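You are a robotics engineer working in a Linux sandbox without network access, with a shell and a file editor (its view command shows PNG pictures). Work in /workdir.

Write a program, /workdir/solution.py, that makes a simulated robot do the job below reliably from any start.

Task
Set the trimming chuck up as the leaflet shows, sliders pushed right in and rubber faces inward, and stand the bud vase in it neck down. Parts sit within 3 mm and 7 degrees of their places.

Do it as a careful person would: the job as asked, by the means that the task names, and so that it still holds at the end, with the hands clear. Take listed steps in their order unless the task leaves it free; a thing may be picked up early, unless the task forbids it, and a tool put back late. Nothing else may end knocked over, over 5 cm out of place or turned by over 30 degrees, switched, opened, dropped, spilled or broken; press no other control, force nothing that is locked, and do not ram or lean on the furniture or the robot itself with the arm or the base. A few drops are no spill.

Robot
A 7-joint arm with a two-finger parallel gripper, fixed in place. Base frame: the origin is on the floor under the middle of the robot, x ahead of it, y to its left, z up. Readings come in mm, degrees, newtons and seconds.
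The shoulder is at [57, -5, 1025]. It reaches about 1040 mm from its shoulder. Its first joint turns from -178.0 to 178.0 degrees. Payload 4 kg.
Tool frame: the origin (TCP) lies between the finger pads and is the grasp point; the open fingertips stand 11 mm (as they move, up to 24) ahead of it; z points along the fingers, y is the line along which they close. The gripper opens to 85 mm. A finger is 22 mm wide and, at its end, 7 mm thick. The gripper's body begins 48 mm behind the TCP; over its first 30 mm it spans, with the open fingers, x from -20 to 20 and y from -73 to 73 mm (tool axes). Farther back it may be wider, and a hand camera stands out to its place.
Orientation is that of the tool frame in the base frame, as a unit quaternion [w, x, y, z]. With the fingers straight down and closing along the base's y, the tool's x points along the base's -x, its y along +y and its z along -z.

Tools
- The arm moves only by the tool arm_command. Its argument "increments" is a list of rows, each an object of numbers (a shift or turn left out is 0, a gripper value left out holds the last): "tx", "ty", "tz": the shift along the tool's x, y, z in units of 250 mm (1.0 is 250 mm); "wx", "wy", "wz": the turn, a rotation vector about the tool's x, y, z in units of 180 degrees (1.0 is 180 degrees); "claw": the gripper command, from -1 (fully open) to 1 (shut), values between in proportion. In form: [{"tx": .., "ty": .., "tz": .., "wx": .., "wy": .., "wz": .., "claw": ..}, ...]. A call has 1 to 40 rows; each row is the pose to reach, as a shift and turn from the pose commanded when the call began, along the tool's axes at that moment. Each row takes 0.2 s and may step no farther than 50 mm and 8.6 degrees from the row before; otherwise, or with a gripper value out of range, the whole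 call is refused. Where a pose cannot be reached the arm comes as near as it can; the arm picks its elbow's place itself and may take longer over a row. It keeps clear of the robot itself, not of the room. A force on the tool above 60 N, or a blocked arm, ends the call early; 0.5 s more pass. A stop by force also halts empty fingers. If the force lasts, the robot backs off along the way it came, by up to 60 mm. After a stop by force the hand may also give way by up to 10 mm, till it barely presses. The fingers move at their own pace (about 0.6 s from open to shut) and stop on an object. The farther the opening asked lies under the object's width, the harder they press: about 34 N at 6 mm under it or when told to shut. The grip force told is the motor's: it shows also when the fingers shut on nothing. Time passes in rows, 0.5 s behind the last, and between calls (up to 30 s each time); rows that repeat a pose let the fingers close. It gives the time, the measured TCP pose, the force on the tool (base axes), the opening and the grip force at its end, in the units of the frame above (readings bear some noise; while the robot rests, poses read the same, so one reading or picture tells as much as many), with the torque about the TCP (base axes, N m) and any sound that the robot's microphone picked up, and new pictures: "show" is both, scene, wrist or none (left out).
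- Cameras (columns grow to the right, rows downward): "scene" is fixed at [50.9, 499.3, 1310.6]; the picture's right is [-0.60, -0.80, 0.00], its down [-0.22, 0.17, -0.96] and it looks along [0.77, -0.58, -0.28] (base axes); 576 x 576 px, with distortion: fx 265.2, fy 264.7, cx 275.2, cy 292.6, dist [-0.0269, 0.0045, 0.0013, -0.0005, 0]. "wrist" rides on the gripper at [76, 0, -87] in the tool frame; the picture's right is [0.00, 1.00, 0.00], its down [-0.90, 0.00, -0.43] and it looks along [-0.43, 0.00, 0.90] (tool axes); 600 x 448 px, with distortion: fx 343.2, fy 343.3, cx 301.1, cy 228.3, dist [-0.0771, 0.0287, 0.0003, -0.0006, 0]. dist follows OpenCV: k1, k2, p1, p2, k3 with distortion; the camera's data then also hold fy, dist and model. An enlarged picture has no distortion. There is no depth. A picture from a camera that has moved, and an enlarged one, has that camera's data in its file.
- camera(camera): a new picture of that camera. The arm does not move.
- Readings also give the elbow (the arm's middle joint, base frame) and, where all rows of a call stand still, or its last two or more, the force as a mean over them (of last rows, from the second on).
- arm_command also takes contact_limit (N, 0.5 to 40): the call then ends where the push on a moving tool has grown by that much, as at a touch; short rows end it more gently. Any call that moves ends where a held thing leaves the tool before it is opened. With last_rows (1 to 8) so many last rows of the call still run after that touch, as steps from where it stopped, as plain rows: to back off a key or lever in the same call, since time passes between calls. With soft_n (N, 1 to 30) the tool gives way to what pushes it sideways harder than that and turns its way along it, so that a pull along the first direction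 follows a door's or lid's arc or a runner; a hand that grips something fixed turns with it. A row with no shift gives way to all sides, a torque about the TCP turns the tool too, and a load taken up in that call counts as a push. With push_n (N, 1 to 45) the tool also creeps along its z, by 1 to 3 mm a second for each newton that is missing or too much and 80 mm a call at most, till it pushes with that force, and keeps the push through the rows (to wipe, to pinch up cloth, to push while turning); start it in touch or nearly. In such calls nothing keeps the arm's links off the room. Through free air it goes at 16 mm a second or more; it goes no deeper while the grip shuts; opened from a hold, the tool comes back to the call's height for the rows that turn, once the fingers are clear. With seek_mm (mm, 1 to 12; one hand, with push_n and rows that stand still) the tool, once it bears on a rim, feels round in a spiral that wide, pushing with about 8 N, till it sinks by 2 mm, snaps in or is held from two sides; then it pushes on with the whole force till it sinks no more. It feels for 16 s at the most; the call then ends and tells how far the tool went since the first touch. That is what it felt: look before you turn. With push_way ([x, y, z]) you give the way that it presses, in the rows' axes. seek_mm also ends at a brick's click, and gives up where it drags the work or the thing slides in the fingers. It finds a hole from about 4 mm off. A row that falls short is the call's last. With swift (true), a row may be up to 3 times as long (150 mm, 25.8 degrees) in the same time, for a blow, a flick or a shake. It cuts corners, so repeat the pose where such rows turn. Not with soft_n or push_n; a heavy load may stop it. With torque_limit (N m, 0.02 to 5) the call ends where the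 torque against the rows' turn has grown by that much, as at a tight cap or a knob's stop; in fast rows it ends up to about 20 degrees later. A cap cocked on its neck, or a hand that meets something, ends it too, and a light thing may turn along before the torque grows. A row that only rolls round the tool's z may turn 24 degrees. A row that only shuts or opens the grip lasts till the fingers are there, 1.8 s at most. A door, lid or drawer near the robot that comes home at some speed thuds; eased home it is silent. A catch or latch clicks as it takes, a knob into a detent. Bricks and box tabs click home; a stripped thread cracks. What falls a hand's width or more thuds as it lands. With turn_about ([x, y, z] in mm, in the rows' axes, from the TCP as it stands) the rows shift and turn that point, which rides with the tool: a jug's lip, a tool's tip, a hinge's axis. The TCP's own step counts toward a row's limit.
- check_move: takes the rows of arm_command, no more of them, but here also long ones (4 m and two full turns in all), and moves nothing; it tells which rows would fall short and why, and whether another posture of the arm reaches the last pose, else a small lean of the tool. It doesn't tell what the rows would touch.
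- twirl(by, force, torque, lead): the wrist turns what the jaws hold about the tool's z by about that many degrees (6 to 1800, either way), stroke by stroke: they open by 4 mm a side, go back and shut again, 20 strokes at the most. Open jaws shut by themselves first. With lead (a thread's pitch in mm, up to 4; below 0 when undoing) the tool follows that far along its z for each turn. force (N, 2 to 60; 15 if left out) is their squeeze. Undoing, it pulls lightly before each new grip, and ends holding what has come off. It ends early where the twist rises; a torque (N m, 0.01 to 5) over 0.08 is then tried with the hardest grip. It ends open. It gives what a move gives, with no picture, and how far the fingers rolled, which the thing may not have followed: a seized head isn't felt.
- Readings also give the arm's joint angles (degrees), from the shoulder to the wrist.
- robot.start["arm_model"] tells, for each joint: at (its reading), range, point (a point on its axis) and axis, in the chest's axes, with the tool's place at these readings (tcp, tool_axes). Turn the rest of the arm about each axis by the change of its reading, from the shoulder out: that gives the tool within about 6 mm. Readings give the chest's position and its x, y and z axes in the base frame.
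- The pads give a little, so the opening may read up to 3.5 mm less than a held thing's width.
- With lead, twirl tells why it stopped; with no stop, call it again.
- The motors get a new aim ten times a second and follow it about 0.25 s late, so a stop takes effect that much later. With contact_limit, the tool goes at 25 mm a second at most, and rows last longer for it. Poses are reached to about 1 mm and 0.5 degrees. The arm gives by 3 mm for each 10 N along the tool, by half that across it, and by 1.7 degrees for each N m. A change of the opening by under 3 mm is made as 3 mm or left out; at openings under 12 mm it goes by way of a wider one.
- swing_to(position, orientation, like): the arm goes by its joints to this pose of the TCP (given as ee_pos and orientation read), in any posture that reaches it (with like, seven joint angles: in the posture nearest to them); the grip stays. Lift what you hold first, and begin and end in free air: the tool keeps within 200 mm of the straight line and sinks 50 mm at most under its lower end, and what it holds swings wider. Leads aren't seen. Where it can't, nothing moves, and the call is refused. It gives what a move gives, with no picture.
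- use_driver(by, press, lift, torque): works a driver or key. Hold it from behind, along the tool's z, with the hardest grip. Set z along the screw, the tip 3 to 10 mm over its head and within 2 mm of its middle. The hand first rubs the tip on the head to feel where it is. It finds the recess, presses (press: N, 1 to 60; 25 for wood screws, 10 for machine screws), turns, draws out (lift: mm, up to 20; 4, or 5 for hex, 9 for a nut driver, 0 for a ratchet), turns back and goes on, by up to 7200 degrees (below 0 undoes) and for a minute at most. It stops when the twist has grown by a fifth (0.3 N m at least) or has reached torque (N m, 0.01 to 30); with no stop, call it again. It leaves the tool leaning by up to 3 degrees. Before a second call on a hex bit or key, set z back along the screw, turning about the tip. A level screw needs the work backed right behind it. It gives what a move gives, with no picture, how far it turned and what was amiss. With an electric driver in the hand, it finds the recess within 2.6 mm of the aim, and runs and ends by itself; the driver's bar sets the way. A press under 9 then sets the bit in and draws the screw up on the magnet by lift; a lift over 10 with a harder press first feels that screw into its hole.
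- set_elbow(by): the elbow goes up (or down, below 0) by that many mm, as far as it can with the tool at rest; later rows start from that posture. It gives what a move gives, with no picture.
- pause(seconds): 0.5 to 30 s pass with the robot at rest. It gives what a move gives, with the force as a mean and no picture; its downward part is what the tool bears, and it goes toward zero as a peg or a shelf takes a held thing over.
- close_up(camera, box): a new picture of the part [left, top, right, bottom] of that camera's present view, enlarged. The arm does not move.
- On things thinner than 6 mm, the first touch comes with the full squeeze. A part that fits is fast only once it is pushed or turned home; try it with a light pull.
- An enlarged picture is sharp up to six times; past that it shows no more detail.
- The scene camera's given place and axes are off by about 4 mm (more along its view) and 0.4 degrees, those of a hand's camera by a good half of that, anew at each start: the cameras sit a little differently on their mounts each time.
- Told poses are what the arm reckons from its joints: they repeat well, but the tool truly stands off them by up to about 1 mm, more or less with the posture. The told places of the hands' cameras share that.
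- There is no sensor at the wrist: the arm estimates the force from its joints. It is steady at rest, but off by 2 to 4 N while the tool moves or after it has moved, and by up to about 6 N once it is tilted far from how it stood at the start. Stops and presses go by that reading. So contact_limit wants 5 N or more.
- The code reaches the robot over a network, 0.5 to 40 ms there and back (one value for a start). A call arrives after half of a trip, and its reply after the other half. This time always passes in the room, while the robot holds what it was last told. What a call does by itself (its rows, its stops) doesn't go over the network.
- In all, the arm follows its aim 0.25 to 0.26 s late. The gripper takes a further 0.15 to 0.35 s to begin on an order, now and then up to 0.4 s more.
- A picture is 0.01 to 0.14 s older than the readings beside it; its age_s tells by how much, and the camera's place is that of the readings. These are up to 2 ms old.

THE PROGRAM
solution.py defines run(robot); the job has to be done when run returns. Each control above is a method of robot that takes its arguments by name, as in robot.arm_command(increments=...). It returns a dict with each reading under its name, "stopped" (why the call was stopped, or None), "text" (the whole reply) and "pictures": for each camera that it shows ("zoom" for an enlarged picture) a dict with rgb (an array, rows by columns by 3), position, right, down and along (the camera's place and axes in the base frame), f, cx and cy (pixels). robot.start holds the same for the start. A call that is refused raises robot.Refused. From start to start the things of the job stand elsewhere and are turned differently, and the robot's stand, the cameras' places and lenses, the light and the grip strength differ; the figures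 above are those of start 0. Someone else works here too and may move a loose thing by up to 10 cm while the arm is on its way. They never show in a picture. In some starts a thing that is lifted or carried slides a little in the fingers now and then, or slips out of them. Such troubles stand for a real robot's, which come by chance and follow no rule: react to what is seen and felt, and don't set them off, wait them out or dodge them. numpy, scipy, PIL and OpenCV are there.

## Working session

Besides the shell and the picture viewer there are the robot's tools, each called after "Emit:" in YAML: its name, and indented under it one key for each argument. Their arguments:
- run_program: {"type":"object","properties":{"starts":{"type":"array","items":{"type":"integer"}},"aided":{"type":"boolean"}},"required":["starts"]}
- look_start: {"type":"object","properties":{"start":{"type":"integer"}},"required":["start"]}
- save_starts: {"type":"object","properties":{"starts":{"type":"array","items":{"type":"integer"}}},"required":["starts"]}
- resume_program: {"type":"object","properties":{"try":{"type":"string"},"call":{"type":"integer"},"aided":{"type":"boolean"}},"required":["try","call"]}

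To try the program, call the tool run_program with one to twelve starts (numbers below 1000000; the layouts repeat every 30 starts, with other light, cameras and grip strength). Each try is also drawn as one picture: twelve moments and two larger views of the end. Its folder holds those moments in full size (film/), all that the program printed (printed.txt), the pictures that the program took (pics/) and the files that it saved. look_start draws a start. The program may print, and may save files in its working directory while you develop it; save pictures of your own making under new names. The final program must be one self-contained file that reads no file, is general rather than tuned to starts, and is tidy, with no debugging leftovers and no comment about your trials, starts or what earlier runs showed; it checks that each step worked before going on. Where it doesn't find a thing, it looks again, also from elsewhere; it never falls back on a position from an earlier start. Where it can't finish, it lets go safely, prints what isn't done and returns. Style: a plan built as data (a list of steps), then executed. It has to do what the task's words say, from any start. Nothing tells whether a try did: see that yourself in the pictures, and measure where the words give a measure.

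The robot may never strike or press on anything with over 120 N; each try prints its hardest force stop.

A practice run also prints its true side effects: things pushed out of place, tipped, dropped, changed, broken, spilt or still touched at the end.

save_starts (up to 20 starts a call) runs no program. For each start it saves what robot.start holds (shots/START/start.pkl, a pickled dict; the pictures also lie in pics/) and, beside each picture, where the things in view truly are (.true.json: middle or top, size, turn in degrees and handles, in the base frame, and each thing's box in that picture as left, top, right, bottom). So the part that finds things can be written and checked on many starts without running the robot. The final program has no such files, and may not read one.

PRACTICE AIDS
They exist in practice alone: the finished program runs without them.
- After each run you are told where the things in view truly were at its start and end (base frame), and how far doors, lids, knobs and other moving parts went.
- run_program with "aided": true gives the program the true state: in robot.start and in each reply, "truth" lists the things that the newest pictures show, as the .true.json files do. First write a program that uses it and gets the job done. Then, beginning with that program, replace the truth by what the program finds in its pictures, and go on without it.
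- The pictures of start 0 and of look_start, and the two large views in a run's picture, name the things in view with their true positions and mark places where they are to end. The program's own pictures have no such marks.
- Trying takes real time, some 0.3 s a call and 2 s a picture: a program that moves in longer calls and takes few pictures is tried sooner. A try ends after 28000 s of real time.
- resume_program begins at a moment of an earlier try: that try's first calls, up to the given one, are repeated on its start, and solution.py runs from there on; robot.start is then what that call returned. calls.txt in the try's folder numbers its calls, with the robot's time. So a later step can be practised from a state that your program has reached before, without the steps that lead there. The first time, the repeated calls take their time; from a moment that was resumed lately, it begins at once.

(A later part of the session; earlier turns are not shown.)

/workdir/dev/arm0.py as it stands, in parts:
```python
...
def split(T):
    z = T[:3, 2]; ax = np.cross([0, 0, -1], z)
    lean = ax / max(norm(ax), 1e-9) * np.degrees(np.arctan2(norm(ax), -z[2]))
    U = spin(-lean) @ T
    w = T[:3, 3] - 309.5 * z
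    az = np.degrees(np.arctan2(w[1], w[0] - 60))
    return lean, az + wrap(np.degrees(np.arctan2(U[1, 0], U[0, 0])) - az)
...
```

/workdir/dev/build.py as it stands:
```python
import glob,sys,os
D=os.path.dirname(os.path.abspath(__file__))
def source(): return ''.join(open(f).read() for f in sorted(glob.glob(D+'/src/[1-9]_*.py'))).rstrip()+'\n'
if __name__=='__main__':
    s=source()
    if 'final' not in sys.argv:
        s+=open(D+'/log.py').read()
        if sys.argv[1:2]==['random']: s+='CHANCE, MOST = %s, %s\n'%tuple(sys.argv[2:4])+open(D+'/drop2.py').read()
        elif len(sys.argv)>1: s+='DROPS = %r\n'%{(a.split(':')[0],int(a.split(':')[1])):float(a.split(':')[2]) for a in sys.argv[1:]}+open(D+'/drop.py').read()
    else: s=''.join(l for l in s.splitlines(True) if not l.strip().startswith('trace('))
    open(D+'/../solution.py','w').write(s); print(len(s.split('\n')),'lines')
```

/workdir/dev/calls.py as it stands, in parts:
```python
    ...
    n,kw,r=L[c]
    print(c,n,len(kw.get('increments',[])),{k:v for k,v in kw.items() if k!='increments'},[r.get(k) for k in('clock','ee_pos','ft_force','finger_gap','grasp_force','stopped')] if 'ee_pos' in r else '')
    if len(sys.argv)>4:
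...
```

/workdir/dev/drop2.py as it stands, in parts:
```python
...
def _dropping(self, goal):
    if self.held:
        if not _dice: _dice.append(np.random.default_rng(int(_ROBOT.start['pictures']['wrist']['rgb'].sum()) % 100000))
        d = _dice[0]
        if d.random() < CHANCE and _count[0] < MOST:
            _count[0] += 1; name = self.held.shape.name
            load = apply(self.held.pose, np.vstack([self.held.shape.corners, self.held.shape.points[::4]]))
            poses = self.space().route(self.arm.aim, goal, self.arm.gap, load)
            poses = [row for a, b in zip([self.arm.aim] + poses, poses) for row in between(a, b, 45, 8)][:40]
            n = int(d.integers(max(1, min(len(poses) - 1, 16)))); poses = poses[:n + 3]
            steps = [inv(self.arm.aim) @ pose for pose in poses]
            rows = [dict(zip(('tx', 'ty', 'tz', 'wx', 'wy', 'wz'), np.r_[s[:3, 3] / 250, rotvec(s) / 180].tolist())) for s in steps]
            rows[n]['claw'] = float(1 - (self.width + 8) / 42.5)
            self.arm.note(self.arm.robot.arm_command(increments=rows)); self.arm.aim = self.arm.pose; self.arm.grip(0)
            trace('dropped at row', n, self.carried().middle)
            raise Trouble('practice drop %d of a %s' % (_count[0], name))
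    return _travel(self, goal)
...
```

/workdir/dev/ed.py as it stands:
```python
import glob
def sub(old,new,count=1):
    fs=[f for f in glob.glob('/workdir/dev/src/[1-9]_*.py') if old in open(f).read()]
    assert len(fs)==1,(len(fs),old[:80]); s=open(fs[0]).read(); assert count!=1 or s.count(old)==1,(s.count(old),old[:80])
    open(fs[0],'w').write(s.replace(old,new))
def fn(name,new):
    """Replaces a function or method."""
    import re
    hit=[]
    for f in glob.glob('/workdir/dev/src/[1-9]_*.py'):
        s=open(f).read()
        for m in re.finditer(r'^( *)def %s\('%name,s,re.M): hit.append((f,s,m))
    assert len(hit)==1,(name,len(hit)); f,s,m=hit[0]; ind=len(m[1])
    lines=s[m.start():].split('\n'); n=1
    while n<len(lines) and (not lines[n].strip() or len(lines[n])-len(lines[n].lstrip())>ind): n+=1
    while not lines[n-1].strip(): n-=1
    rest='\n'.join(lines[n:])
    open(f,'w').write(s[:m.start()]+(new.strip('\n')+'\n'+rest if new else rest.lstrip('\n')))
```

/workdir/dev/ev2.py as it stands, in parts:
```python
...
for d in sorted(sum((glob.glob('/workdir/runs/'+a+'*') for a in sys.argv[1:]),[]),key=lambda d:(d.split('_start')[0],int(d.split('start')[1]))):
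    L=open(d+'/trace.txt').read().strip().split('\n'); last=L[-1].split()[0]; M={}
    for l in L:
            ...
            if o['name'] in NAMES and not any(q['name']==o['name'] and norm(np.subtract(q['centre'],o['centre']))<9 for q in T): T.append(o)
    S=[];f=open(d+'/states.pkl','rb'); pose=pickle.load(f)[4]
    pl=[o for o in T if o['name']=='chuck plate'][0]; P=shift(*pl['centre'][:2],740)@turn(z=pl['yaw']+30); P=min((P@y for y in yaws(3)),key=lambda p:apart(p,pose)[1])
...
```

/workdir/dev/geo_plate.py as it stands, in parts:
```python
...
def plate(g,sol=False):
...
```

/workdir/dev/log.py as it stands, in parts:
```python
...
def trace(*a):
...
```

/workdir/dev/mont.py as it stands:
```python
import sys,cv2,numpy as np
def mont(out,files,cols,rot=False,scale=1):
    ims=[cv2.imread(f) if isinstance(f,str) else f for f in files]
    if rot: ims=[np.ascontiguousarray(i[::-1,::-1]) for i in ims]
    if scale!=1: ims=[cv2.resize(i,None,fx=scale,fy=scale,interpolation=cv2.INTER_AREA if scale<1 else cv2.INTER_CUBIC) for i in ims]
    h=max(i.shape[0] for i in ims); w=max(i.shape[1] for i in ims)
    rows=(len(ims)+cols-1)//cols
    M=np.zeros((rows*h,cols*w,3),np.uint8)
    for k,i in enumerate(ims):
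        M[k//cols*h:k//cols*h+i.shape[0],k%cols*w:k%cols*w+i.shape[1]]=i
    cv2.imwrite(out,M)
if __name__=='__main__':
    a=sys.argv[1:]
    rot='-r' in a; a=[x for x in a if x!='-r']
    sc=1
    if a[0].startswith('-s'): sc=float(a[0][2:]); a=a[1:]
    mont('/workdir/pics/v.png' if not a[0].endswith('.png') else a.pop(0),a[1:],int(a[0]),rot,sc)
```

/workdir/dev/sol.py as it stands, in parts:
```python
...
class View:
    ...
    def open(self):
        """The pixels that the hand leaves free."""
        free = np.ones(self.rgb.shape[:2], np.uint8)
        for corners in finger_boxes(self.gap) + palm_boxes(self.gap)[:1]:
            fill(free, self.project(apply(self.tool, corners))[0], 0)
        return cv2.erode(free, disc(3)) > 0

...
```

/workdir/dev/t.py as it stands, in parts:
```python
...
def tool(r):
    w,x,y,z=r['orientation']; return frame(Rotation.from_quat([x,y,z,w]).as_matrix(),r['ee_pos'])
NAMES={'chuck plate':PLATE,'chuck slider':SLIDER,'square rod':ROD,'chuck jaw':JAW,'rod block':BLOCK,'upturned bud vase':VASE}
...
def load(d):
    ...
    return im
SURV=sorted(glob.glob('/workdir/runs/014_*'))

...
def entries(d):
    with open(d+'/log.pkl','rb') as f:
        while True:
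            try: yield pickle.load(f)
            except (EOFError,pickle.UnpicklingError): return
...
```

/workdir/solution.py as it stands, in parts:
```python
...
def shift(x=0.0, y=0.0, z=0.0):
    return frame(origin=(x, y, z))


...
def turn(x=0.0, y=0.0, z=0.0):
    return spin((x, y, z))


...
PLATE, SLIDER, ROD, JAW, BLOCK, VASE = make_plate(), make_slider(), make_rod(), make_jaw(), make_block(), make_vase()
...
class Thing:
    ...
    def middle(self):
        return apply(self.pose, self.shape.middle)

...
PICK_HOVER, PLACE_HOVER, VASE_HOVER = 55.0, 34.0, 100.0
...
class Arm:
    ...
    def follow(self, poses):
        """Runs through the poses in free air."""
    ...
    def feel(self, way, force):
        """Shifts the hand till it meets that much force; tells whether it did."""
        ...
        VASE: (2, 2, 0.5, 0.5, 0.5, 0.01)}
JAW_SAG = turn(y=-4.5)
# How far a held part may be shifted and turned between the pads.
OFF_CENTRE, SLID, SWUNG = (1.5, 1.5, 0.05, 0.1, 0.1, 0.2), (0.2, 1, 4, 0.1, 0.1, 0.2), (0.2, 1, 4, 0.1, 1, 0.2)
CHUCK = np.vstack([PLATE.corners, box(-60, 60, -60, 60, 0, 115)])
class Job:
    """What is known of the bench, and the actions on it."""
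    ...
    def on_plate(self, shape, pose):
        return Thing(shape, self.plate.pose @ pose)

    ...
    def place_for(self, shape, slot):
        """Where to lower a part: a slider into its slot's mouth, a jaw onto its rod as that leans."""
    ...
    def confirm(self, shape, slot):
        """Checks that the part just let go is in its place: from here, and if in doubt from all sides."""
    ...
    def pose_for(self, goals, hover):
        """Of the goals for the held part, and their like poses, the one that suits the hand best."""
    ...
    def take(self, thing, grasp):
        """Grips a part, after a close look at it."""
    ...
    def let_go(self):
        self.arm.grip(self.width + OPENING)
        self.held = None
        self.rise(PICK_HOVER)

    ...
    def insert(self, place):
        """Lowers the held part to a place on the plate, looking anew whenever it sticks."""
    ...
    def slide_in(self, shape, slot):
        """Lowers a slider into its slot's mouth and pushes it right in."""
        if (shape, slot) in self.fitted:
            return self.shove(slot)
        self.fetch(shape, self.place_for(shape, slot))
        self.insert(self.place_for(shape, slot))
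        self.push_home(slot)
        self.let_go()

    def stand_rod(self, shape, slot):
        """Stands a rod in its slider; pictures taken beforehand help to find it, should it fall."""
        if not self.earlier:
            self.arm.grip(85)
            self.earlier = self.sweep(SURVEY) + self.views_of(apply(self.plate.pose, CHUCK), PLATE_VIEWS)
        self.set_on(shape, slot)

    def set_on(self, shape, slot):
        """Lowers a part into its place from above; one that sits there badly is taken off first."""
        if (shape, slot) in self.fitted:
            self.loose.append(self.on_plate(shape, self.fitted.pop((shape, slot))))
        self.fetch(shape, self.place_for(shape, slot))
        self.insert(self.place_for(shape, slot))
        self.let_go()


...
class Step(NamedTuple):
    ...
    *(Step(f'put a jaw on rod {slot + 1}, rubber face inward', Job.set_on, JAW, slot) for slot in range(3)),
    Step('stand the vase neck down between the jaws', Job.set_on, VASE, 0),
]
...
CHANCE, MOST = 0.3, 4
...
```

```bash
cd /workdir/dev; export OMP_NUM_THREADS=1 OPENBLAS_NUM_THREADS=1; cat > v1.py <<'E'
from t import *
out=[]
for d in sorted(sum((glob.glob('/workdir/runs/'+a+'*') for a in sys.argv[1:]),[]),key=lambda d:(d.split('_start')[0],int(d.split('start')[1]))):
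    L=[l.replace('[',' ').replace(']',' ').split() for l in open(d+'/trace.txt').read().strip().split('\n')]
    v=[w for w in L if w[1:3]==['inspect','vase']]
    if not v or v[-1][0]!=L[-1][0]: continue
    low=[w for w in L if w[1]=='lowered'][-1]; hold=[w for w in L if w[1]=='hold'][-1]; ref=[w for w in L if w[1]=='ref'][-1]; ch=[w for w in L if w[1]=='choose'][-1]; conf=[w for w in L if w[1]=='confirm'][-1]
    R=[{k:r.get(k) for k in('ee_pos','orientation','ft_force')} for n,kw,r in entries(d)]; n=int(low[0]); H=tool(R[n])
    pose=pickle.load(open(d+'/states.pkl','rb'))[4]; y=H[:3,1]; x=np.cross(y,(0,0,1)); x/=norm(x); B=np.c_[x,y]
    off=pose[:3,:3]@np.array(v[-1][5:8],float); c=pose[:3,:3]@np.array(conf[4:7],float); lo=np.array(low[3:6],float)
    lean=np.degrees(np.arccos(-H[2,2]))
    out.append(np.r_[off@B,c@B,lo@B,np.array(hold[3:6],float),np.array(ref[3:5],float)])
    print(os.path.basename(d),'lean %2.0f'%lean,'final',(off@B).round(1),'confirm',(c@B).round(1),'lowered',(lo@B).round(1),'hold',hold[3:7],'ref',ref[3:5],'F',(np.array(R[n]['ft_force'])@B).round(1),'roll %.1f'%np.degrees(H[2,1]))
A=np.array(out); print(A.mean(0),A.std(0)); print(np.corrcoef(A.T)[:2].round(2))
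E
python3 v1.py 033 035 036 041
```

```text
033_start120 lean 15 final [ 0.6 -0.5] confirm [0. 0.] lowered [-0.3 -0.4] hold ['0.1', '0.1', '-0.4', '-0.01'] ref ['0.3', '0.6'] F [-0.9  2.5] roll -0.0
033_start121 lean  0 final [-1.1 -0.9] confirm [-0.3 -1. ] lowered [-0.9 -0.2] hold ['-0.0', '0.1', '-0.2', '0.04'] ref ['0.5', '0.3'] F [-1.1 -0.8] roll 0.2
033_start122 lean  0 final [0.1 0.3] confirm [0.6 0.1] lowered [-0.5  0.4] hold ['-0.1', '-0.1', '0.0', '0.00'] ref ['0.5', '0.9'] F [-0.7 -1. ] roll -0.1
033_start123 lean 15 final [1.  1.6] confirm [1.2 1.2] lowered [0.2 0.3] hold ['0.0', '0.5', '-0.4', '-0.01'] ref ['-0.1', '-0.3'] F [-0.4 -1.2] roll -0.2
033_start124 lean  0 final [ 0.1 -0.1] confirm [ 0.7 -0.3] lowered [-0.4 -0.1] hold ['0.1', '-0.1', '0.1', '0.03'] ref ['0.3', '-0.1'] F [0.2 1.4] roll -0.1
033_start125 lean  0 final [-0.9  0.8] confirm [-0.8  0.8] lowered [0.2 0.4] hold ['-0.4', '0.1', '0.9', '0.05'] ref ['0.4', '0.3'] F [-1.6 -0.3] roll -0.0
033_start126 lean  0 final [-0.2 -0.5] confirm [ 0.4 -0.5] lowered [-0.5 -0.3] hold ['0.1', '0.1', '-0.1', '0.01'] ref ['0.2', '-0.6'] F [-0.5  1.2] roll -0.2
033_start127 lean  0 final [ 0.  -0.1] confirm [0.4 0.2] lowered [-0.4  0.1] hold ['-0.3', '0.1', '-0.0', '0.04'] ref ['0.2', '-0.5'] F [ 0.4 -0.2] roll 0.0
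033_start128 lean  0 final [ 0.4 -0.1] confirm [ 0.5 -0.3] lowered [-0.3  0.2] hold ['-0.1', '0.1', '0.4', '0.00'] ref ['0.2', '0.4'] F [0.6 1.8] roll -0.1
033_start129 lean 45 final [-2.2 -0.4] confirm [-1.9 -0.8] lowered [ 0.6 -0.1] hold ['-0.2', '-0.2', '0.5', '0.04'] ref ['0.1', '0.5'] F [-3.2 -0.7] roll -0.0
033_start130 lean  0 final [-0.7  0. ] confirm [-0.8  0.3] lowered [-0.6  0.2] hold ['-0.1', '-0.5', '-0.2', '0.01'] ref ['0.4', '0.5'] F [-2.7  1. ] roll 0.1
035_start132 lean 15 final [-0.4 -0.6] confirm [-0.2 -0.6] lowered [-0.5  0. ] hold ['-0.1', '-0.3', '-0.3', '-0.01'] ref ['0.7', '1.0'] F [ 0.5 -0.3] roll -0.1
035_start133 lean  0 final [-0.1  0.5] confirm [0.  0.6] lowered [-0.3  0.5] hold ['-0.1', '0.8', '0.1', '0.01'] ref ['0.2', '-0.6'] F [-2.2  0.2] roll -0.2
035_start134 lean  0 final [ 0.6 -0.9] confirm [ 1.2 -0.8] lowered [-0.4 -0.1] hold ['0.3', '-0.1', '-0.5', '0.01'] ref ['0.1', '0.7'] F [0.8 1.1] roll 0.0
035_start135 lean  0 final [ 0.6 -0.2] confirm [ 0.7 -0.2] lowered [0.1 0.1] hold ['-0.3', '0.1', '0.1', '0.02'] ref ['0.6', '0.5'] F [ 0.4 -2.4] roll -0.0
035_start136 lean 15 final [-0.1 -0. ] confirm [ 0.2 -0.1] lowered [-0.9 -0.3] hold ['-0.1', '0.1', '-0.3', '0.00'] ref ['0.3', '-0.1'] F [-0.5 -1.5] roll -0.1
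035_start137 lean  0 final [ 0.2 -0.3] confirm [ 1.  -0.1] lowered [-0.5  0.2] hold ['-0.0', '-0.1', '0.1', '-0.01'] ref ['-0.0', '0.7'] F [ 0.4 -1.3] roll 0.3
035_start138 lean  0 final [-0.4 -0.5] confirm [-0.1  0. ] lowered [-0.  -0.2] hold ['-0.0', '-0.3', '0.7', '-0.00'] ref ['-0.1', '-0.5'] F [1.7 0.9] roll -0.2
035_start139 lean nan final [-0.8  0.9] confirm [-0.7  0.4] lowered [-0.3  0.2] hold ['0.0', '-0.3', '-0.8', '0.00'] ref ['0.4', '-0.3'] F [-1.6  0.4] roll 0.0
035_start140 lean  0 final [-1.  -0.6] confirm [-0.7 -0.4] lowered [-0.7 -0.2] hold ['-0.3', '-0.3', '0.0', '0.02'] ref ['0.3', '0.4'] F [-0.6  1.2] roll 0.0
035_start141 lean  0 final [-0.3  0.1] confirm [ 0.3 -0.1] lowered [-0.9 -0.2] hold ['0.2', '0.2', '0.3', '0.01'] ref ['-0.3', '0.1'] F [2.1 0.4] roll -0.0
035_start142 lean 45 final [-0.5 -0.7] confirm [-0.4 -0.1] lowered [ 1.2 -0. ] hold ['0.1', '0.0', '0.2', '-0.07'] ref ['-0.3', '0.2'] F [ 0.  -2.2] roll 0.2
035_start143 lean 15 final [-0.3  0.7] confirm [-0.4  0.8] lowered [-0.7  0. ] hold ['0.2', '-0.2', '-0.7', '-0.02'] ref ['0.1', '0.0'] F [-1.3 -2.9] roll 0.1
036_start142 lean  0 final [ 0.7 -0.6] confirm [ 1.  -0.5] lowered [-0.2 -0.3] hold ['0.0', '-0.1', '-0.3', '0.04'] ref ['0.7', '0.4'] F [-0.4  0.7] roll -0.1
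036_start144 lean  0 final [0.8 1. ] confirm [0.8 0.6] lowered [ 0.4 -0.5] hold ['-0.2', '-0.4', '0.3', '0.03'] ref ['0.5', '0.6'] F [0.9 1.4] roll 0.1
036_start145 lean 15 final [-0.1 -0.2] confirm [ 0.  -0.1] lowered [-0.2 -0.4] hold ['0.4', '0.1', '-0.0', '-0.04'] ref ['0.1', '0.4'] F [1.  1.3] roll 0.2
036_start146 lean 15 final [0.2 0.5] confirm [0.3 0.2] lowered [-1.1 -0.1] hold ['-0.5', '0.1', '-0.5', '0.03'] ref ['0.1', '-0.4'] F [-1.5 -0.9] roll -0.1
036_start147 lean 15 final [0.7 0. ] confirm [ 1.1 -0.1] lowered [-0.3  0.6] hold ['0.1', '1.1', '0.9', '-0.01'] ref ['-0.1', '-0.5'] F [-1.1 -0.9] roll -0.1
036_start148 lean 15 final [-0.   1.4] confirm [0.4 0.7] lowered [-1.   0.4] hold ['0.3', '-0.4', '0.1', '-0.02'] ref ['-0.5', '0.4'] F [ 3.5 -1.3] roll 0.2
036_start149 lean  0 final [-0.8 -0.9] confirm [-0.6 -0.7] lowered [-0.4 -0.2] hold ['0.2', '-0.0', '0.1', '0.01'] ref ['-0.4', '0.7'] F [0.8 0.3] roll -0.2
036_start150 lean 15 final [-0.3  0.1] confirm [-0.3 -0.1] lowered [-0.6  0.4] hold ['0.7', '0.1', '0.8', '-0.06'] ref ['0.8', '0.2'] F [ 0.5 -0.6] roll 0.0
036_start151 lean  0 final [0.  1.6] confirm [0.2 1.3] lowered [-0.2  0.4] hold ['-0.2', '-0.3', '-0.4', '0.01'] ref ['0.4', '-0.3'] F [-0.2 -0.2] roll 0.1
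036_start152 lean  2 final [1.5 0.9] confirm [1.3 0.8] lowered [-0.5 -0.2] hold ['-2.0', '-0.7', '0.7', '1.90'] ref ['2.0', '0.1'] F [0.8 0.1] roll -0.0
036_start153 lean 15 final [0.6 0.1] confirm [ 0.9 -0.2] lowered [0.1 0.3] hold ['-0.2', '0.4', '0.8', '-0.01'] ref ['-0.3', '0.4'] F [ 1.3 -0.2] roll 0.0
036_start154 lean  0 final [ 0.3 -0.7] confirm [ 0.6 -0.8] lowered [-1.  -0.2] hold ['-0.2', '-0.5', '-1.4', '0.01'] ref ['0.3', '0.6'] F [0.1 0.8] roll -0.1
041_start160 lean  0 final [-0.7 -0.3] confirm [-0.5 -0.3] lowered [-1.  -0.1] hold ['0.0', '0.2', '0.1', '0.00'] ref ['0.1', '-0.7'] F [-0.5 -1.3] roll -0.1
041_start161 lean 15 final [0.4 1. ] confirm [0.4 1. ] lowered [-0.5  0.3] hold ['-0.2', '0.4', '0.5', '-0.01'] ref ['0.2', '-0.8'] F [-1.3 -0.6] roll -0.0
041_start162 lean 15 final [ 0.3 -0.7] confirm [ 0.1 -0.6] lowered [ 0.  -0.4] hold ['0.1', '0.1', '0.3', '-0.02'] ref ['0.2', '-0.0'] F [2.2 0.4] roll -0.0
041_start163 lean nan final [-0.3  0.3] confirm [0.4 0.1] lowered [-0.7 -0.4] hold ['0.1', '-0.8', '-0.4', '0.02'] ref ['0.4', '-0.0'] F [-0.2 -0.1] roll 0.0
041_start164 lean  0 final [-0.1  0.3] confirm [0.1 0.3] lowered [-0.1 -0.1] hold ['-0.5', '-0.1', '0.5', '0.04'] ref ['0.3', '0.5'] F [-0.5  0.6] roll -0.1
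041_start165 lean  0 final [-1.4  1.1] confirm [-1.4  1.2] lowered [ 0.2 -0.4] hold ['-0.2', '-0.3', '1.4', '0.03'] ref ['-0.9', '0.2'] F [-1.2  0.9] roll 0.1
041_start166 lean 15 final [0.6 0.3] confirm [ 0.9 -0.1] lowered [-0.5 -0.3] hold ['-0.2', '-0.0', '0.7', '0.01'] ref ['0.4', '-0.1'] F [-0.6 -0.5] roll 0.1
041_start167 lean nan final [-1.7  0.4] confirm [-0.9  0.5] lowered [-0.4  0.4] hold ['0.2', '-0.3', '0.5', '-0.00'] ref ['0.3', '0.0'] F [1. 1.] roll 0.0
[-0.11  0.1   0.13  0.06 -0.34 -0.01 -0.08 -0.04  0.1   0.22  0.13] [0.72 0.68 0.71 0.58 0.45 0.29 0.38 0.35 0.53 0.43 0.46]
[[ 1.    0.15  0.93  0.12 -0.06  0.01 -0.28  0.21 -0.12  0.32 -0.03]
 [ 0.15  1.    0.07  0.92  0.04  0.4  -0.25 -0.04  0.16  0.01 -0.32]]/workdir/dev/v1.py:11: RuntimeWarning: invalid value encountered in arccos
  lean=np.degrees(np.arccos(-H[2,2]))
```

```bash
cd /workdir/dev; python3 - <<'E'
from ed import *
sub('''        self.insert(self.place_for(shape, slot))
        self.let_go()


# ---''','''        self.insert(self.place_for(shape, slot))
        self.let_go()

    def stand_vase(self, shape, slot):
        """Stands the vase between the jaws; since they lean on it, it is set right till it stands in the middle."""
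        self.set_on(shape, slot)
        for _ in range(2):
            self.confirm(shape, slot)
            off = (self.plate.middle - self.on_plate(shape, self.fitted[shape, slot]).middle) * (1, 1, 0)
            if norm(off) < VASE_OFF:
                return
            vase = self.on_plate(shape, self.fitted.pop((shape, slot)))
            self.take(Thing(shape, self.pose_for([vase], PICK_HOVER)), self.grasp)
            self.arm.follow([shift(z=3) @ self.arm.aim, shift(z=3) @ shift(*off) @ self.arm.aim])
            self.arm.feel((0, 0, -8), 7)
            self.let_go()


# ---''')
sub("Step('stand the vase neck down between the jaws', Job.set_on, VASE, 0)","Step('stand the vase neck down between the jaws', Job.stand_vase, VASE, 0)")
sub('''JAW_SAG = turn(y=-4.5)
''','''JAW_SAG = turn(y=-4.5)
VASE_OFF = 1.2      # how far from the plate's middle the vase may be left
''')
s=open('drop2.py').read()
s=s.replace("d.random() < CHANCE and","d.random() < CHANCE.get(self.held.shape.name, 0) and")
open('drop2.py','w').write(s)
s=open('build.py').read()
s=s.replace("""tuple(sys.argv[2:4])+open(D+'/drop2.py').read()""","""('dict(%s)'%sys.argv[2],sys.argv[3])+open(D+'/drop2.py').read()+''.join(a+'\\n' for a in sys.argv[4:])""")
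open('build.py','w').write(s)
E
python3 build.py random rod=0.3,jaw=0.3,vase=0.5 4 VASE_OFF=0.3; tail -3 ../solution.py
```

```text
1898 lines
    return _travel(self, goal)
Job.travel = _dropping
VASE_OFF=0.3
```

Emit:
run_program:
  starts: [168,169,170,171,172,173,174,175]
  aided: true

```text
start 168: the program ran to its end; ended at 677 s after 416 calls; force stops 0; side effects: none; picture: runs/042_start168/film.png
truly, at the start (base frame, mm): chuck plate middle [623.0, 161.0, 753.0], turned -85.0 degrees; chuck slider middle [477.0, 345.0, 758.0], turned -169.0 degrees; square rod middle [434.0, 93.0, 781.0], turned -83.0 degrees; chuck jaw middle [431.0, 407.0, 754.0], turned 31.0 degrees; chuck slider middle [567.0, 333.0, 758.0], turned 1.0 degrees; square rod middle [438.0, 57.0, 781.0], turned -83.0 degrees; chuck jaw middle [581.0, 398.0, 754.0], turned 89.0 degrees; chuck slider middle [697.0, 320.0, 758.0], turned -10.0 degrees; square rod middle [443.0, 22.0, 781.0], turned -83.0 degrees; chuck jaw middle [653.0, 402.0, 754.0], turned 55.0 degrees; upturned bud vase middle [725.0, -65.0, 793.0], turned 136.0 degrees; rod block middle [438.0, 57.0, 752.0], turned -83.0 degrees; bisque collar middle [645.0, -40.0, 755.0], turned -90.0 degrees
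truly, at the end (base frame, mm): chuck plate middle [623.0, 161.0, 753.0], turned -85.0 degrees; chuck slider middle [647.0, 212.0, 770.0], turned -115.0 degrees; chuck jaw middle [577.0, 158.0, 836.0], turned -175.0 degrees; chuck slider middle [567.0, 157.0, 770.0], turned 5.0 degrees; square rod middle [568.0, 157.0, 803.0], turned 5.0 degrees; chuck jaw middle [642.0, 203.0, 836.0], turned 65.0 degrees; chuck slider middle [656.0, 115.0, 770.0], turned -55.0 degrees; chuck jaw middle [651.0, 122.0, 836.0], turned -55.0 degrees; upturned bud vase middle [624.0, 160.0, 820.0], turned 173.0 degrees; leaflet middle [879.0, 151.0, 873.0], turned -90.0 degrees; bisque collar middle [645.0, -40.0, 755.0], turned -90.0 degrees; rod block middle [439.0, 57.0, 752.0], turned -82.0 degrees
Trouble: practice drop 1 of a rod.
Trouble: practice drop 2 of a rod.
Trouble: practice drop 3 of a rod.
Trouble: practice drop 4 of a jaw.
Done: the chuck is set up and the vase stands in it.

start 169: the program ran to its end; ended at 13010 s after 4022 calls; force stops 0; side effects: chuck vase on the floor; chuck leaflet on the floor; picture: runs/042_start169/film.png
truly, at the start (base frame, mm): chuck plate middle [558.0, 3.0, 753.0], turned -88.0 degrees; chuck slider middle [394.0, 55.0, 758.0], turned -162.0 degrees; square rod middle [440.0, -172.0, 781.0], turned -112.0 degrees; chuck jaw middle [386.0, 233.0, 754.0], turned 150.0 degrees; chuck slider middle [634.0, 185.0, 758.0], turned -90.0 degrees; square rod middle [426.0, -206.0, 781.0], turned -112.0 degrees; chuck jaw middle [460.0, 237.0, 754.0], turned 99.0 degrees; chuck slider middle [535.0, 177.0, 758.0], turned 16.0 degrees; square rod middle [412.0, -239.0, 781.0], turned -112.0 degrees; chuck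 jaw middle [629.0, 251.0, 754.0], turned -112.0 degrees; upturned bud vase middle [565.0, -212.0, 793.0], turned -118.0 degrees
truly, at the end (base frame, mm): chuck plate middle [558.0, 3.0, 753.0], turned -88.0 degrees; chuck slider middle [502.0, 1.0, 770.0], turned -178.0 degrees; square rod middle [502.0, 1.0, 803.0], turned -88.0 degrees; chuck jaw middle [579.0, 44.0, 836.0], turned 62.0 degrees; chuck slider middle [584.0, 53.0, 770.0], turned -118.0 degrees; square rod middle [584.0, 52.0, 803.0], turned -28.0 degrees; chuck jaw middle [582.0, -35.0, 835.0], turned -58.0 degrees; chuck slider middle [588.0, -44.0, 770.0], turned -58.0 degrees; square rod middle [587.0, -43.0, 803.0], turned -58.0 degrees; chuck jaw middle [511.0, 1.0, 836.0], turned -178.0 degrees; upturned bud vase middle [579.0, -109.0, 28.0], turned -88.0 degrees; bisque collar middle [528.0, -171.0, 755.0], turned -90.0 degrees; rod block middle [425.0, -206.0, 752.0], turned -112.0 degrees
Trouble: practice drop 1 of a jaw.
Trouble: practice drop 2 of a vase.
Trouble: the vase does not lie as it was seen.
Trouble: the vase does not lie as it was seen.
Trouble: the vase does not lie as it was seen.
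Trouble: the vase does not lie as it was seen.
Trouble: the fingers met something on their way to the vase.
Trouble: the fingers met something on their way to the vase.
Trouble: the vase does not lie as it was seen.
Trouble: the vase cannot be reached.
Trouble: the fingers met something on their way to the vase.
Trouble: the vase cannot be reached.
Trouble: the fingers met something on their way to the vase.
Trouble: the vase cannot be reached.
Trouble: the vase does not lie as it was seen.
Trouble: the fingers met something on their way to the vase.
Trouble: the fingers met something on their way to the vase.
Trouble: the fingers met something on their way to the vase.
Trouble: the fingers met something on their way to the vase.
Trouble: the vase cannot be reached.
Trouble: the vase does not lie as it was seen.
Trouble: the vase does not lie as it was seen.
Trouble: the vase cannot be reached.
Trouble: the vase does not lie as it was seen.
Trouble: the fingers met something on their way to the vase.
Trouble: the fingers met something on their way to the vase.
Trouble: the vase does not lie as it was seen.
Trouble: the fingers met something on their way to the vase.
Trouble: the fingers met something on their way to the vase.
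Trouble: no loose vase is in sight.
Not done: stand the vase neck down between the jaws

start 170: the program ran to its end; ended at 650 s after 418 calls; force stops 0; side effects: none; picture: runs/042_start170/film.png
truly, at the start (base frame, mm): chuck plate middle [502.0, 103.0, 753.0], turned 92.0 degrees; chuck slider middle [456.0, 293.0, 758.0], turned -3.0 degrees; square rod middle [443.0, -83.0, 781.0], turned -55.0 degrees; chuck jaw middle [441.0, 345.0, 754.0], turned -19.0 degrees; chuck slider middle [528.0, 281.0, 758.0], turned -9.0 degrees; square rod middle [464.0, -113.0, 781.0], turned -55.0 degrees; chuck jaw middle [544.0, 354.0, 754.0], turned -105.0 degrees; chuck slider middle [658.0, 237.0, 758.0], turned -78.0 degrees; square rod middle [484.0, -142.0, 781.0], turned -55.0 degrees; chuck jaw middle [377.0, 289.0, 754.0], turned 50.0 degrees; upturned bud vase middle [653.0, -159.0, 793.0], turned 105.0 degrees; rod block middle [464.0, -113.0, 752.0], turned -55.0 degrees; bisque collar middle [637.0, -106.0, 755.0], turned -79.0 degrees; red thumb nut middle [510.0, -365.0, 876.0], turned -90.0 degrees
truly, at the end (base frame, mm): chuck plate middle [502.0, 103.0, 753.0], turned 92.0 degrees; chuck slider middle [476.0, 54.0, 770.0], turned 62.0 degrees; square rod middle [477.0, 54.0, 803.0], turned -28.0 degrees; chuck jaw middle [549.0, 104.0, 836.0], turned 2.0 degrees; chuck slider middle [472.0, 151.0, 770.0], turned -58.0 degrees; square rod middle [558.0, 105.0, 803.0], turned 2.0 degrees; chuck jaw middle [481.0, 62.0, 836.0], turned -118.0 degrees; chuck slider middle [558.0, 105.0, 770.0], turned -178.0 degrees; square rod middle [472.0, 150.0, 803.0], turned -58.0 degrees; chuck jaw middle [477.0, 143.0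, 836.0], turned 122.0 degrees; upturned bud vase middle [502.0, 104.0, 820.0], turned 43.0 degrees; rod block middle [464.0, -113.0, 752.0], turned -55.0 degrees; bisque collar middle [637.0, -106.0, 755.0], turned -79.0 degrees; leaflet middle [828.0, 105.0, 873.0], turned -90.0 degrees
Trouble: practice drop 1 of a jaw.
Trouble: the jaw does not lie as it was seen.
Trouble: practice drop 2 of a jaw.
Trouble: practice drop 3 of a jaw.
Done: the chuck is set up and the vase stands in it.

start 171: the program ran to its end; ended at 1520 s after 662 calls; force stops 0; side effects: none; picture: runs/042_start171/film.png
truly, at the start (base frame, mm): chuck plate middle [638.0, 192.0, 753.0], turned -88.0 degrees; chuck slider middle [427.0, 355.0, 758.0], turned -113.0 degrees; square rod middle [429.0, 29.0, 781.0], turned -85.0 degrees; chuck jaw middle [764.0, 402.0, 754.0], turned 86.0 degrees; chuck slider middle [463.0, 250.0, 758.0], turned 68.0 degrees; square rod middle [432.0, -7.0, 781.0], turned -85.0 degrees; chuck jaw middle [632.0, 408.0, 754.0], turned -166.0 degrees; chuck slider middle [696.0, 405.0, 758.0], turned -156.0 degrees; square rod middle [435.0, -42.0, 781.0], turned -85.0 degrees; chuck jaw middle [584.0, 44.0, 754.0], turned -4.0 degrees; upturned bud vase middle [732.0, -65.0, 793.0], turned -166.0 degrees; rod block middle [432.0, -7.0, 752.0], turned -85.0 degrees
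truly, at the end (base frame, mm): chuck plate middle [638.0, 192.0, 753.0], turned -88.0 degrees; chuck slider middle [665.0, 241.0, 770.0], turned -118.0 degrees; chuck jaw middle [662.0, 152.0, 836.0], turned -58.0 degrees; chuck slider middle [582.0, 190.0, 770.0], turned 2.0 degrees; square rod middle [582.0, 190.0, 803.0], turned 2.0 degrees; chuck jaw middle [660.0, 233.0, 836.0], turned 61.0 degrees; chuck slider middle [667.0, 144.0, 770.0], turned -58.0 degrees; chuck jaw middle [591.0, 191.0, 836.0], turned -178.0 degrees; upturned bud vase middle [638.0, 192.0, 820.0], turned -16.0 degrees; leaflet middle [876.0, 156.0, 873.0], turned -90.0 degrees; bisque collar middle [643.0, -42.0, 755.0], turned -89.0 degrees; rod block middle [431.0, -7.0, 752.0], turned -85.0 degrees
Trouble: stopped in row 8: the held thing left the tool; the commanded pose is now the measured one.
Trouble: practice drop 1 of a vase.
Trouble: the fingers missed the vase.
Trouble: practice drop 2 of a vase.
Trouble: practice drop 3 of a vase.
Trouble: practice drop 4 of a vase.
Trouble: the vase does not lie as it was seen.
Done: the chuck is set up and the vase stands in it.

start 172: the program ran to its end; ended at 574 s after 383 calls; force stops 0; side effects: none; picture: runs/042_start172/film.png
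truly, at the start (base frame, mm): chuck plate middle [596.0, 154.0, 753.0], turned -87.0 degrees; chuck slider middle [444.0, 337.0, 758.0], turned -19.0 degrees; square rod middle [452.0, -24.0, 781.0], turned -79.0 degrees; chuck jaw middle [674.0, 401.0, 754.0], turned 11.0 degrees; chuck slider middle [538.0, 322.0, 758.0], turned -17.0 degrees; square rod middle [459.0, -59.0, 781.0], turned -79.0 degrees; chuck jaw middle [550.0, 415.0, 754.0], turned -72.0 degrees; chuck slider middle [685.0, 310.0, 758.0], turned -21.0 degrees; square rod middle [466.0, -94.0, 781.0], turned -79.0 degrees; chuck jaw middle [729.0, 375.0, 754.0], turned -67.0 degrees; upturned bud vase middle [559.0, -96.0, 793.0], turned 115.0 degrees; rod block middle [459.0, -59.0, 752.0], turned -79.0 degrees; bisque collar middle [645.0, -40.0, 755.0], turned -90.0 degrees; red thumb nut middle [560.0, -315.0, 876.0], turned -90.0 degrees
truly, at the end (base frame, mm): chuck plate middle [596.0, 154.0, 753.0], turned -87.0 degrees; chuck slider middle [623.0, 203.0, 770.0], turned 63.0 degrees; chuck jaw middle [550.0, 152.0, 836.0], turned -177.0 degrees; chuck slider middle [540.0, 152.0, 770.0], turned 3.0 degrees; square rod middle [541.0, 152.0, 803.0], turned 3.0 degrees; chuck jaw middle [619.0, 195.0, 836.0], turned 63.0 degrees; chuck slider middle [627.0, 106.0, 770.0], turned -57.0 degrees; chuck jaw middle [621.0, 114.0, 836.0], turned -57.0 degrees; upturned bud vase middle [597.0, 154.0, 820.0], turned 171.0 degrees; bisque collar middle [645.0, -40.0, 755.0], turned -90.0 degrees; leaflet middle [880.0, 139.0, 873.0], turned -90.0 degrees; rod block middle [458.0, -66.0, 752.0], turned -79.0 degrees
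Trouble: the jaw does not lie as it was seen.
Trouble: practice drop 1 of a vase.
Trouble: practice drop 2 of a vase.
Done: the chuck is set up and the vase stands in it.

start 173: the program ran to its end; ended at 1907 s after 813 calls; force stops 0; side effects: none; picture: runs/042_start173/film.png
truly, at the start (base frame, mm): chuck plate middle [670.0, 5.0, 753.0], turned -90.0 degrees; chuck slider middle [503.0, 27.0, 758.0], turned 53.0 degrees; square rod middle [521.0, -178.0, 781.0], turned -86.0 degrees; chuck jaw middle [507.0, 253.0, 754.0], turned -38.0 degrees; chuck slider middle [488.0, 96.0, 758.0], turned 95.0 degrees; square rod middle [524.0, -214.0, 781.0], turned -86.0 degrees; chuck jaw middle [602.0, 187.0, 754.0], turned -118.0 degrees; chuck slider middle [698.0, 175.0, 758.0], turned -129.0 degrees; square rod middle [526.0, -250.0, 781.0], turned -86.0 degrees; chuck jaw middle [758.0, 169.0, 754.0], turned -78.0 degrees; upturned bud vase middle [767.0, -177.0, 793.0], turned -113.0 degrees
truly, at the end (base frame, mm): chuck plate middle [670.0, 5.0, 753.0], turned -90.0 degrees; chuck slider middle [699.0, -44.0, 770.0], turned -61.0 degrees; chuck jaw middle [694.0, 45.0, 836.0], turned 60.0 degrees; chuck slider middle [698.0, 54.0, 770.0], turned 60.0 degrees; square rod middle [614.0, 5.0, 803.0], turned 1.0 degrees; chuck jaw middle [623.0, 5.0, 836.0], turned -177.0 degrees; chuck slider middle [614.0, 5.0, 770.0], turned -179.0 degrees; chuck jaw middle [694.0, -35.0, 836.0], turned -65.0 degrees; upturned bud vase middle [670.0, 5.0, 820.0], turned -139.0 degrees; leaflet middle [929.0, 14.0, 873.0], turned -88.0 degrees; bisque collar middle [695.0, -190.0, 755.0], turned -90.0 degrees; rod block middle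 [522.0, -214.0, 752.0], turned -86.0 degrees
Trouble: practice drop 1 of a rod.
Trouble: practice drop 2 of a rod.
Trouble: a rod was hemmed in and had to be drawn out.
Trouble: practice drop 3 of a vase.
Trouble: the vase does not lie as it was seen.
Trouble: practice drop 4 of a vase.
Trouble: a vase was in the way on the plate.
Done: the chuck is set up and the vase stands in it.

start 174: the program ran to its end; ended at 383 s after 284 calls; force stops 0; side effects: none; picture: runs/042_start174/film.png
truly, at the start (base frame, mm): chuck plate middle [620.0, 66.0, 753.0], turned -99.0 degrees; chuck slider middle [445.0, 290.0, 758.0], turned -114.0 degrees; square rod middle [559.0, -105.0, 781.0], turned -85.0 degrees; chuck jaw middle [521.0, 240.0, 754.0], turned 108.0 degrees; chuck slider middle [581.0, 277.0, 758.0], turned 8.0 degrees; square rod middle [562.0, -141.0, 781.0], turned -85.0 degrees; chuck jaw middle [440.0, 105.0, 754.0], turned 13.0 degrees; chuck slider middle [694.0, 272.0, 758.0], turned 55.0 degrees; square rod middle [565.0, -177.0, 781.0], turned -85.0 degrees; chuck jaw middle [770.0, 235.0, 754.0], turned 136.0 degrees; upturned bud vase middle [714.0, -148.0, 793.0], turned 103.0 degrees
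truly, at the end (base frame, mm): chuck plate middle [620.0, 66.0, 753.0], turned -99.0 degrees; chuck slider middle [565.0, 75.0, 770.0], turned 171.0 degrees; square rod middle [641.0, 14.0, 803.0], turned -69.0 degrees; chuck jaw middle [649.0, 102.0, 835.0], turned 51.0 degrees; chuck slider middle [656.0, 110.0, 770.0], turned 51.0 degrees; square rod middle [565.0, 75.0, 803.0], turned -99.0 degrees; chuck jaw middle [574.0, 73.0, 836.0], turned 171.0 degrees; chuck slider middle [640.0, 13.0, 770.0], turned -69.0 degrees; chuck jaw middle [638.0, 22.0, 836.0], turned -69.0 degrees; upturned bud vase middle [620.0, 65.0, 820.0], turned 97.0 degrees; leaflet middle [879.0, -25.0, 873.0], turned -89.0 degrees; bisque collar middle [645.0, -140.0, 755.0], turned -90.0 degrees; rod block middle [563.0, -145.0, 752.0], turned -85.0 degrees
Trouble: practice drop 1 of a vase.
Done: the chuck is set up and the vase stands in it.

start 175: the program ran to its end; ended at 662 s after 424 calls; force stops 0; side effects: none; picture: runs/042_start175/film.png
truly, at the start (base frame, mm): chuck plate middle [547.0, 106.0, 753.0], turned -91.0 degrees; chuck slider middle [429.0, 275.0, 758.0], turned 165.0 degrees; square rod middle [460.0, -56.0, 781.0], turned -59.0 degrees; chuck jaw middle [377.0, 345.0, 754.0], turned -36.0 degrees; chuck slider middle [536.0, 260.0, 758.0], turned 12.0 degrees; square rod middle [479.0, -87.0, 781.0], turned -59.0 degrees; chuck jaw middle [603.0, 263.0, 754.0], turned 145.0 degrees; chuck slider middle [559.0, 337.0, 758.0], turned -95.0 degrees; square rod middle [498.0, -118.0, 781.0], turned -59.0 degrees; chuck jaw middle [675.0, 312.0, 754.0], turned 79.0 degrees; upturned bud vase middle [633.0, -166.0, 793.0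], turned -95.0 degrees; red thumb nut middle [510.0, -365.0, 876.0], turned -90.0 degrees; brush bridge middle [510.0, -450.0, 853.0], turned -90.0 degrees; new screen middle [510.0, -450.0, 827.0], turned -90.0 degrees; red thumb nut middle [510.0, -535.0, 876.0], turned -90.0 degrees; strainer stand middle [510.0, -450.0, 811.0], turned -90.0 degrees
truly, at the end (base frame, mm): chuck plate middle [547.0, 106.0, 753.0], turned -91.0 degrees; chuck slider middle [491.0, 107.0, 770.0], turned 179.0 degrees; square rod middle [576.0, 154.0, 803.0], turned 60.0 degrees; chuck jaw middle [571.0, 147.0, 836.0], turned 60.0 degrees; chuck slider middle [575.0, 57.0, 770.0], turned -61.0 degrees; chuck jaw middle [500.0, 108.0, 836.0], turned 179.0 degrees; chuck slider middle [576.0, 154.0, 770.0], turned -121.0 degrees; square rod middle [491.0, 108.0, 803.0], turned 89.0 degrees; chuck jaw middle [570.0, 65.0, 836.0], turned -61.0 degrees; upturned bud vase middle [547.0, 106.0, 820.0], turned -92.0 degrees; leaflet middle [825.0, 106.0, 873.0], turned -92.0 degrees; bisque collar middle [595.0, -90.0, 755.0], turned -90.0 degrees; rod block middle [479.0, -87.0, 752.0], turned -59.0 degrees
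Trouble: practice drop 1 of a rod.
Trouble: practice drop 2 of a rod.
Trouble: practice drop 3 of a rod.
Trouble: practice drop 4 of a rod.
Done: the chuck is set up and the vase stands in it.
```

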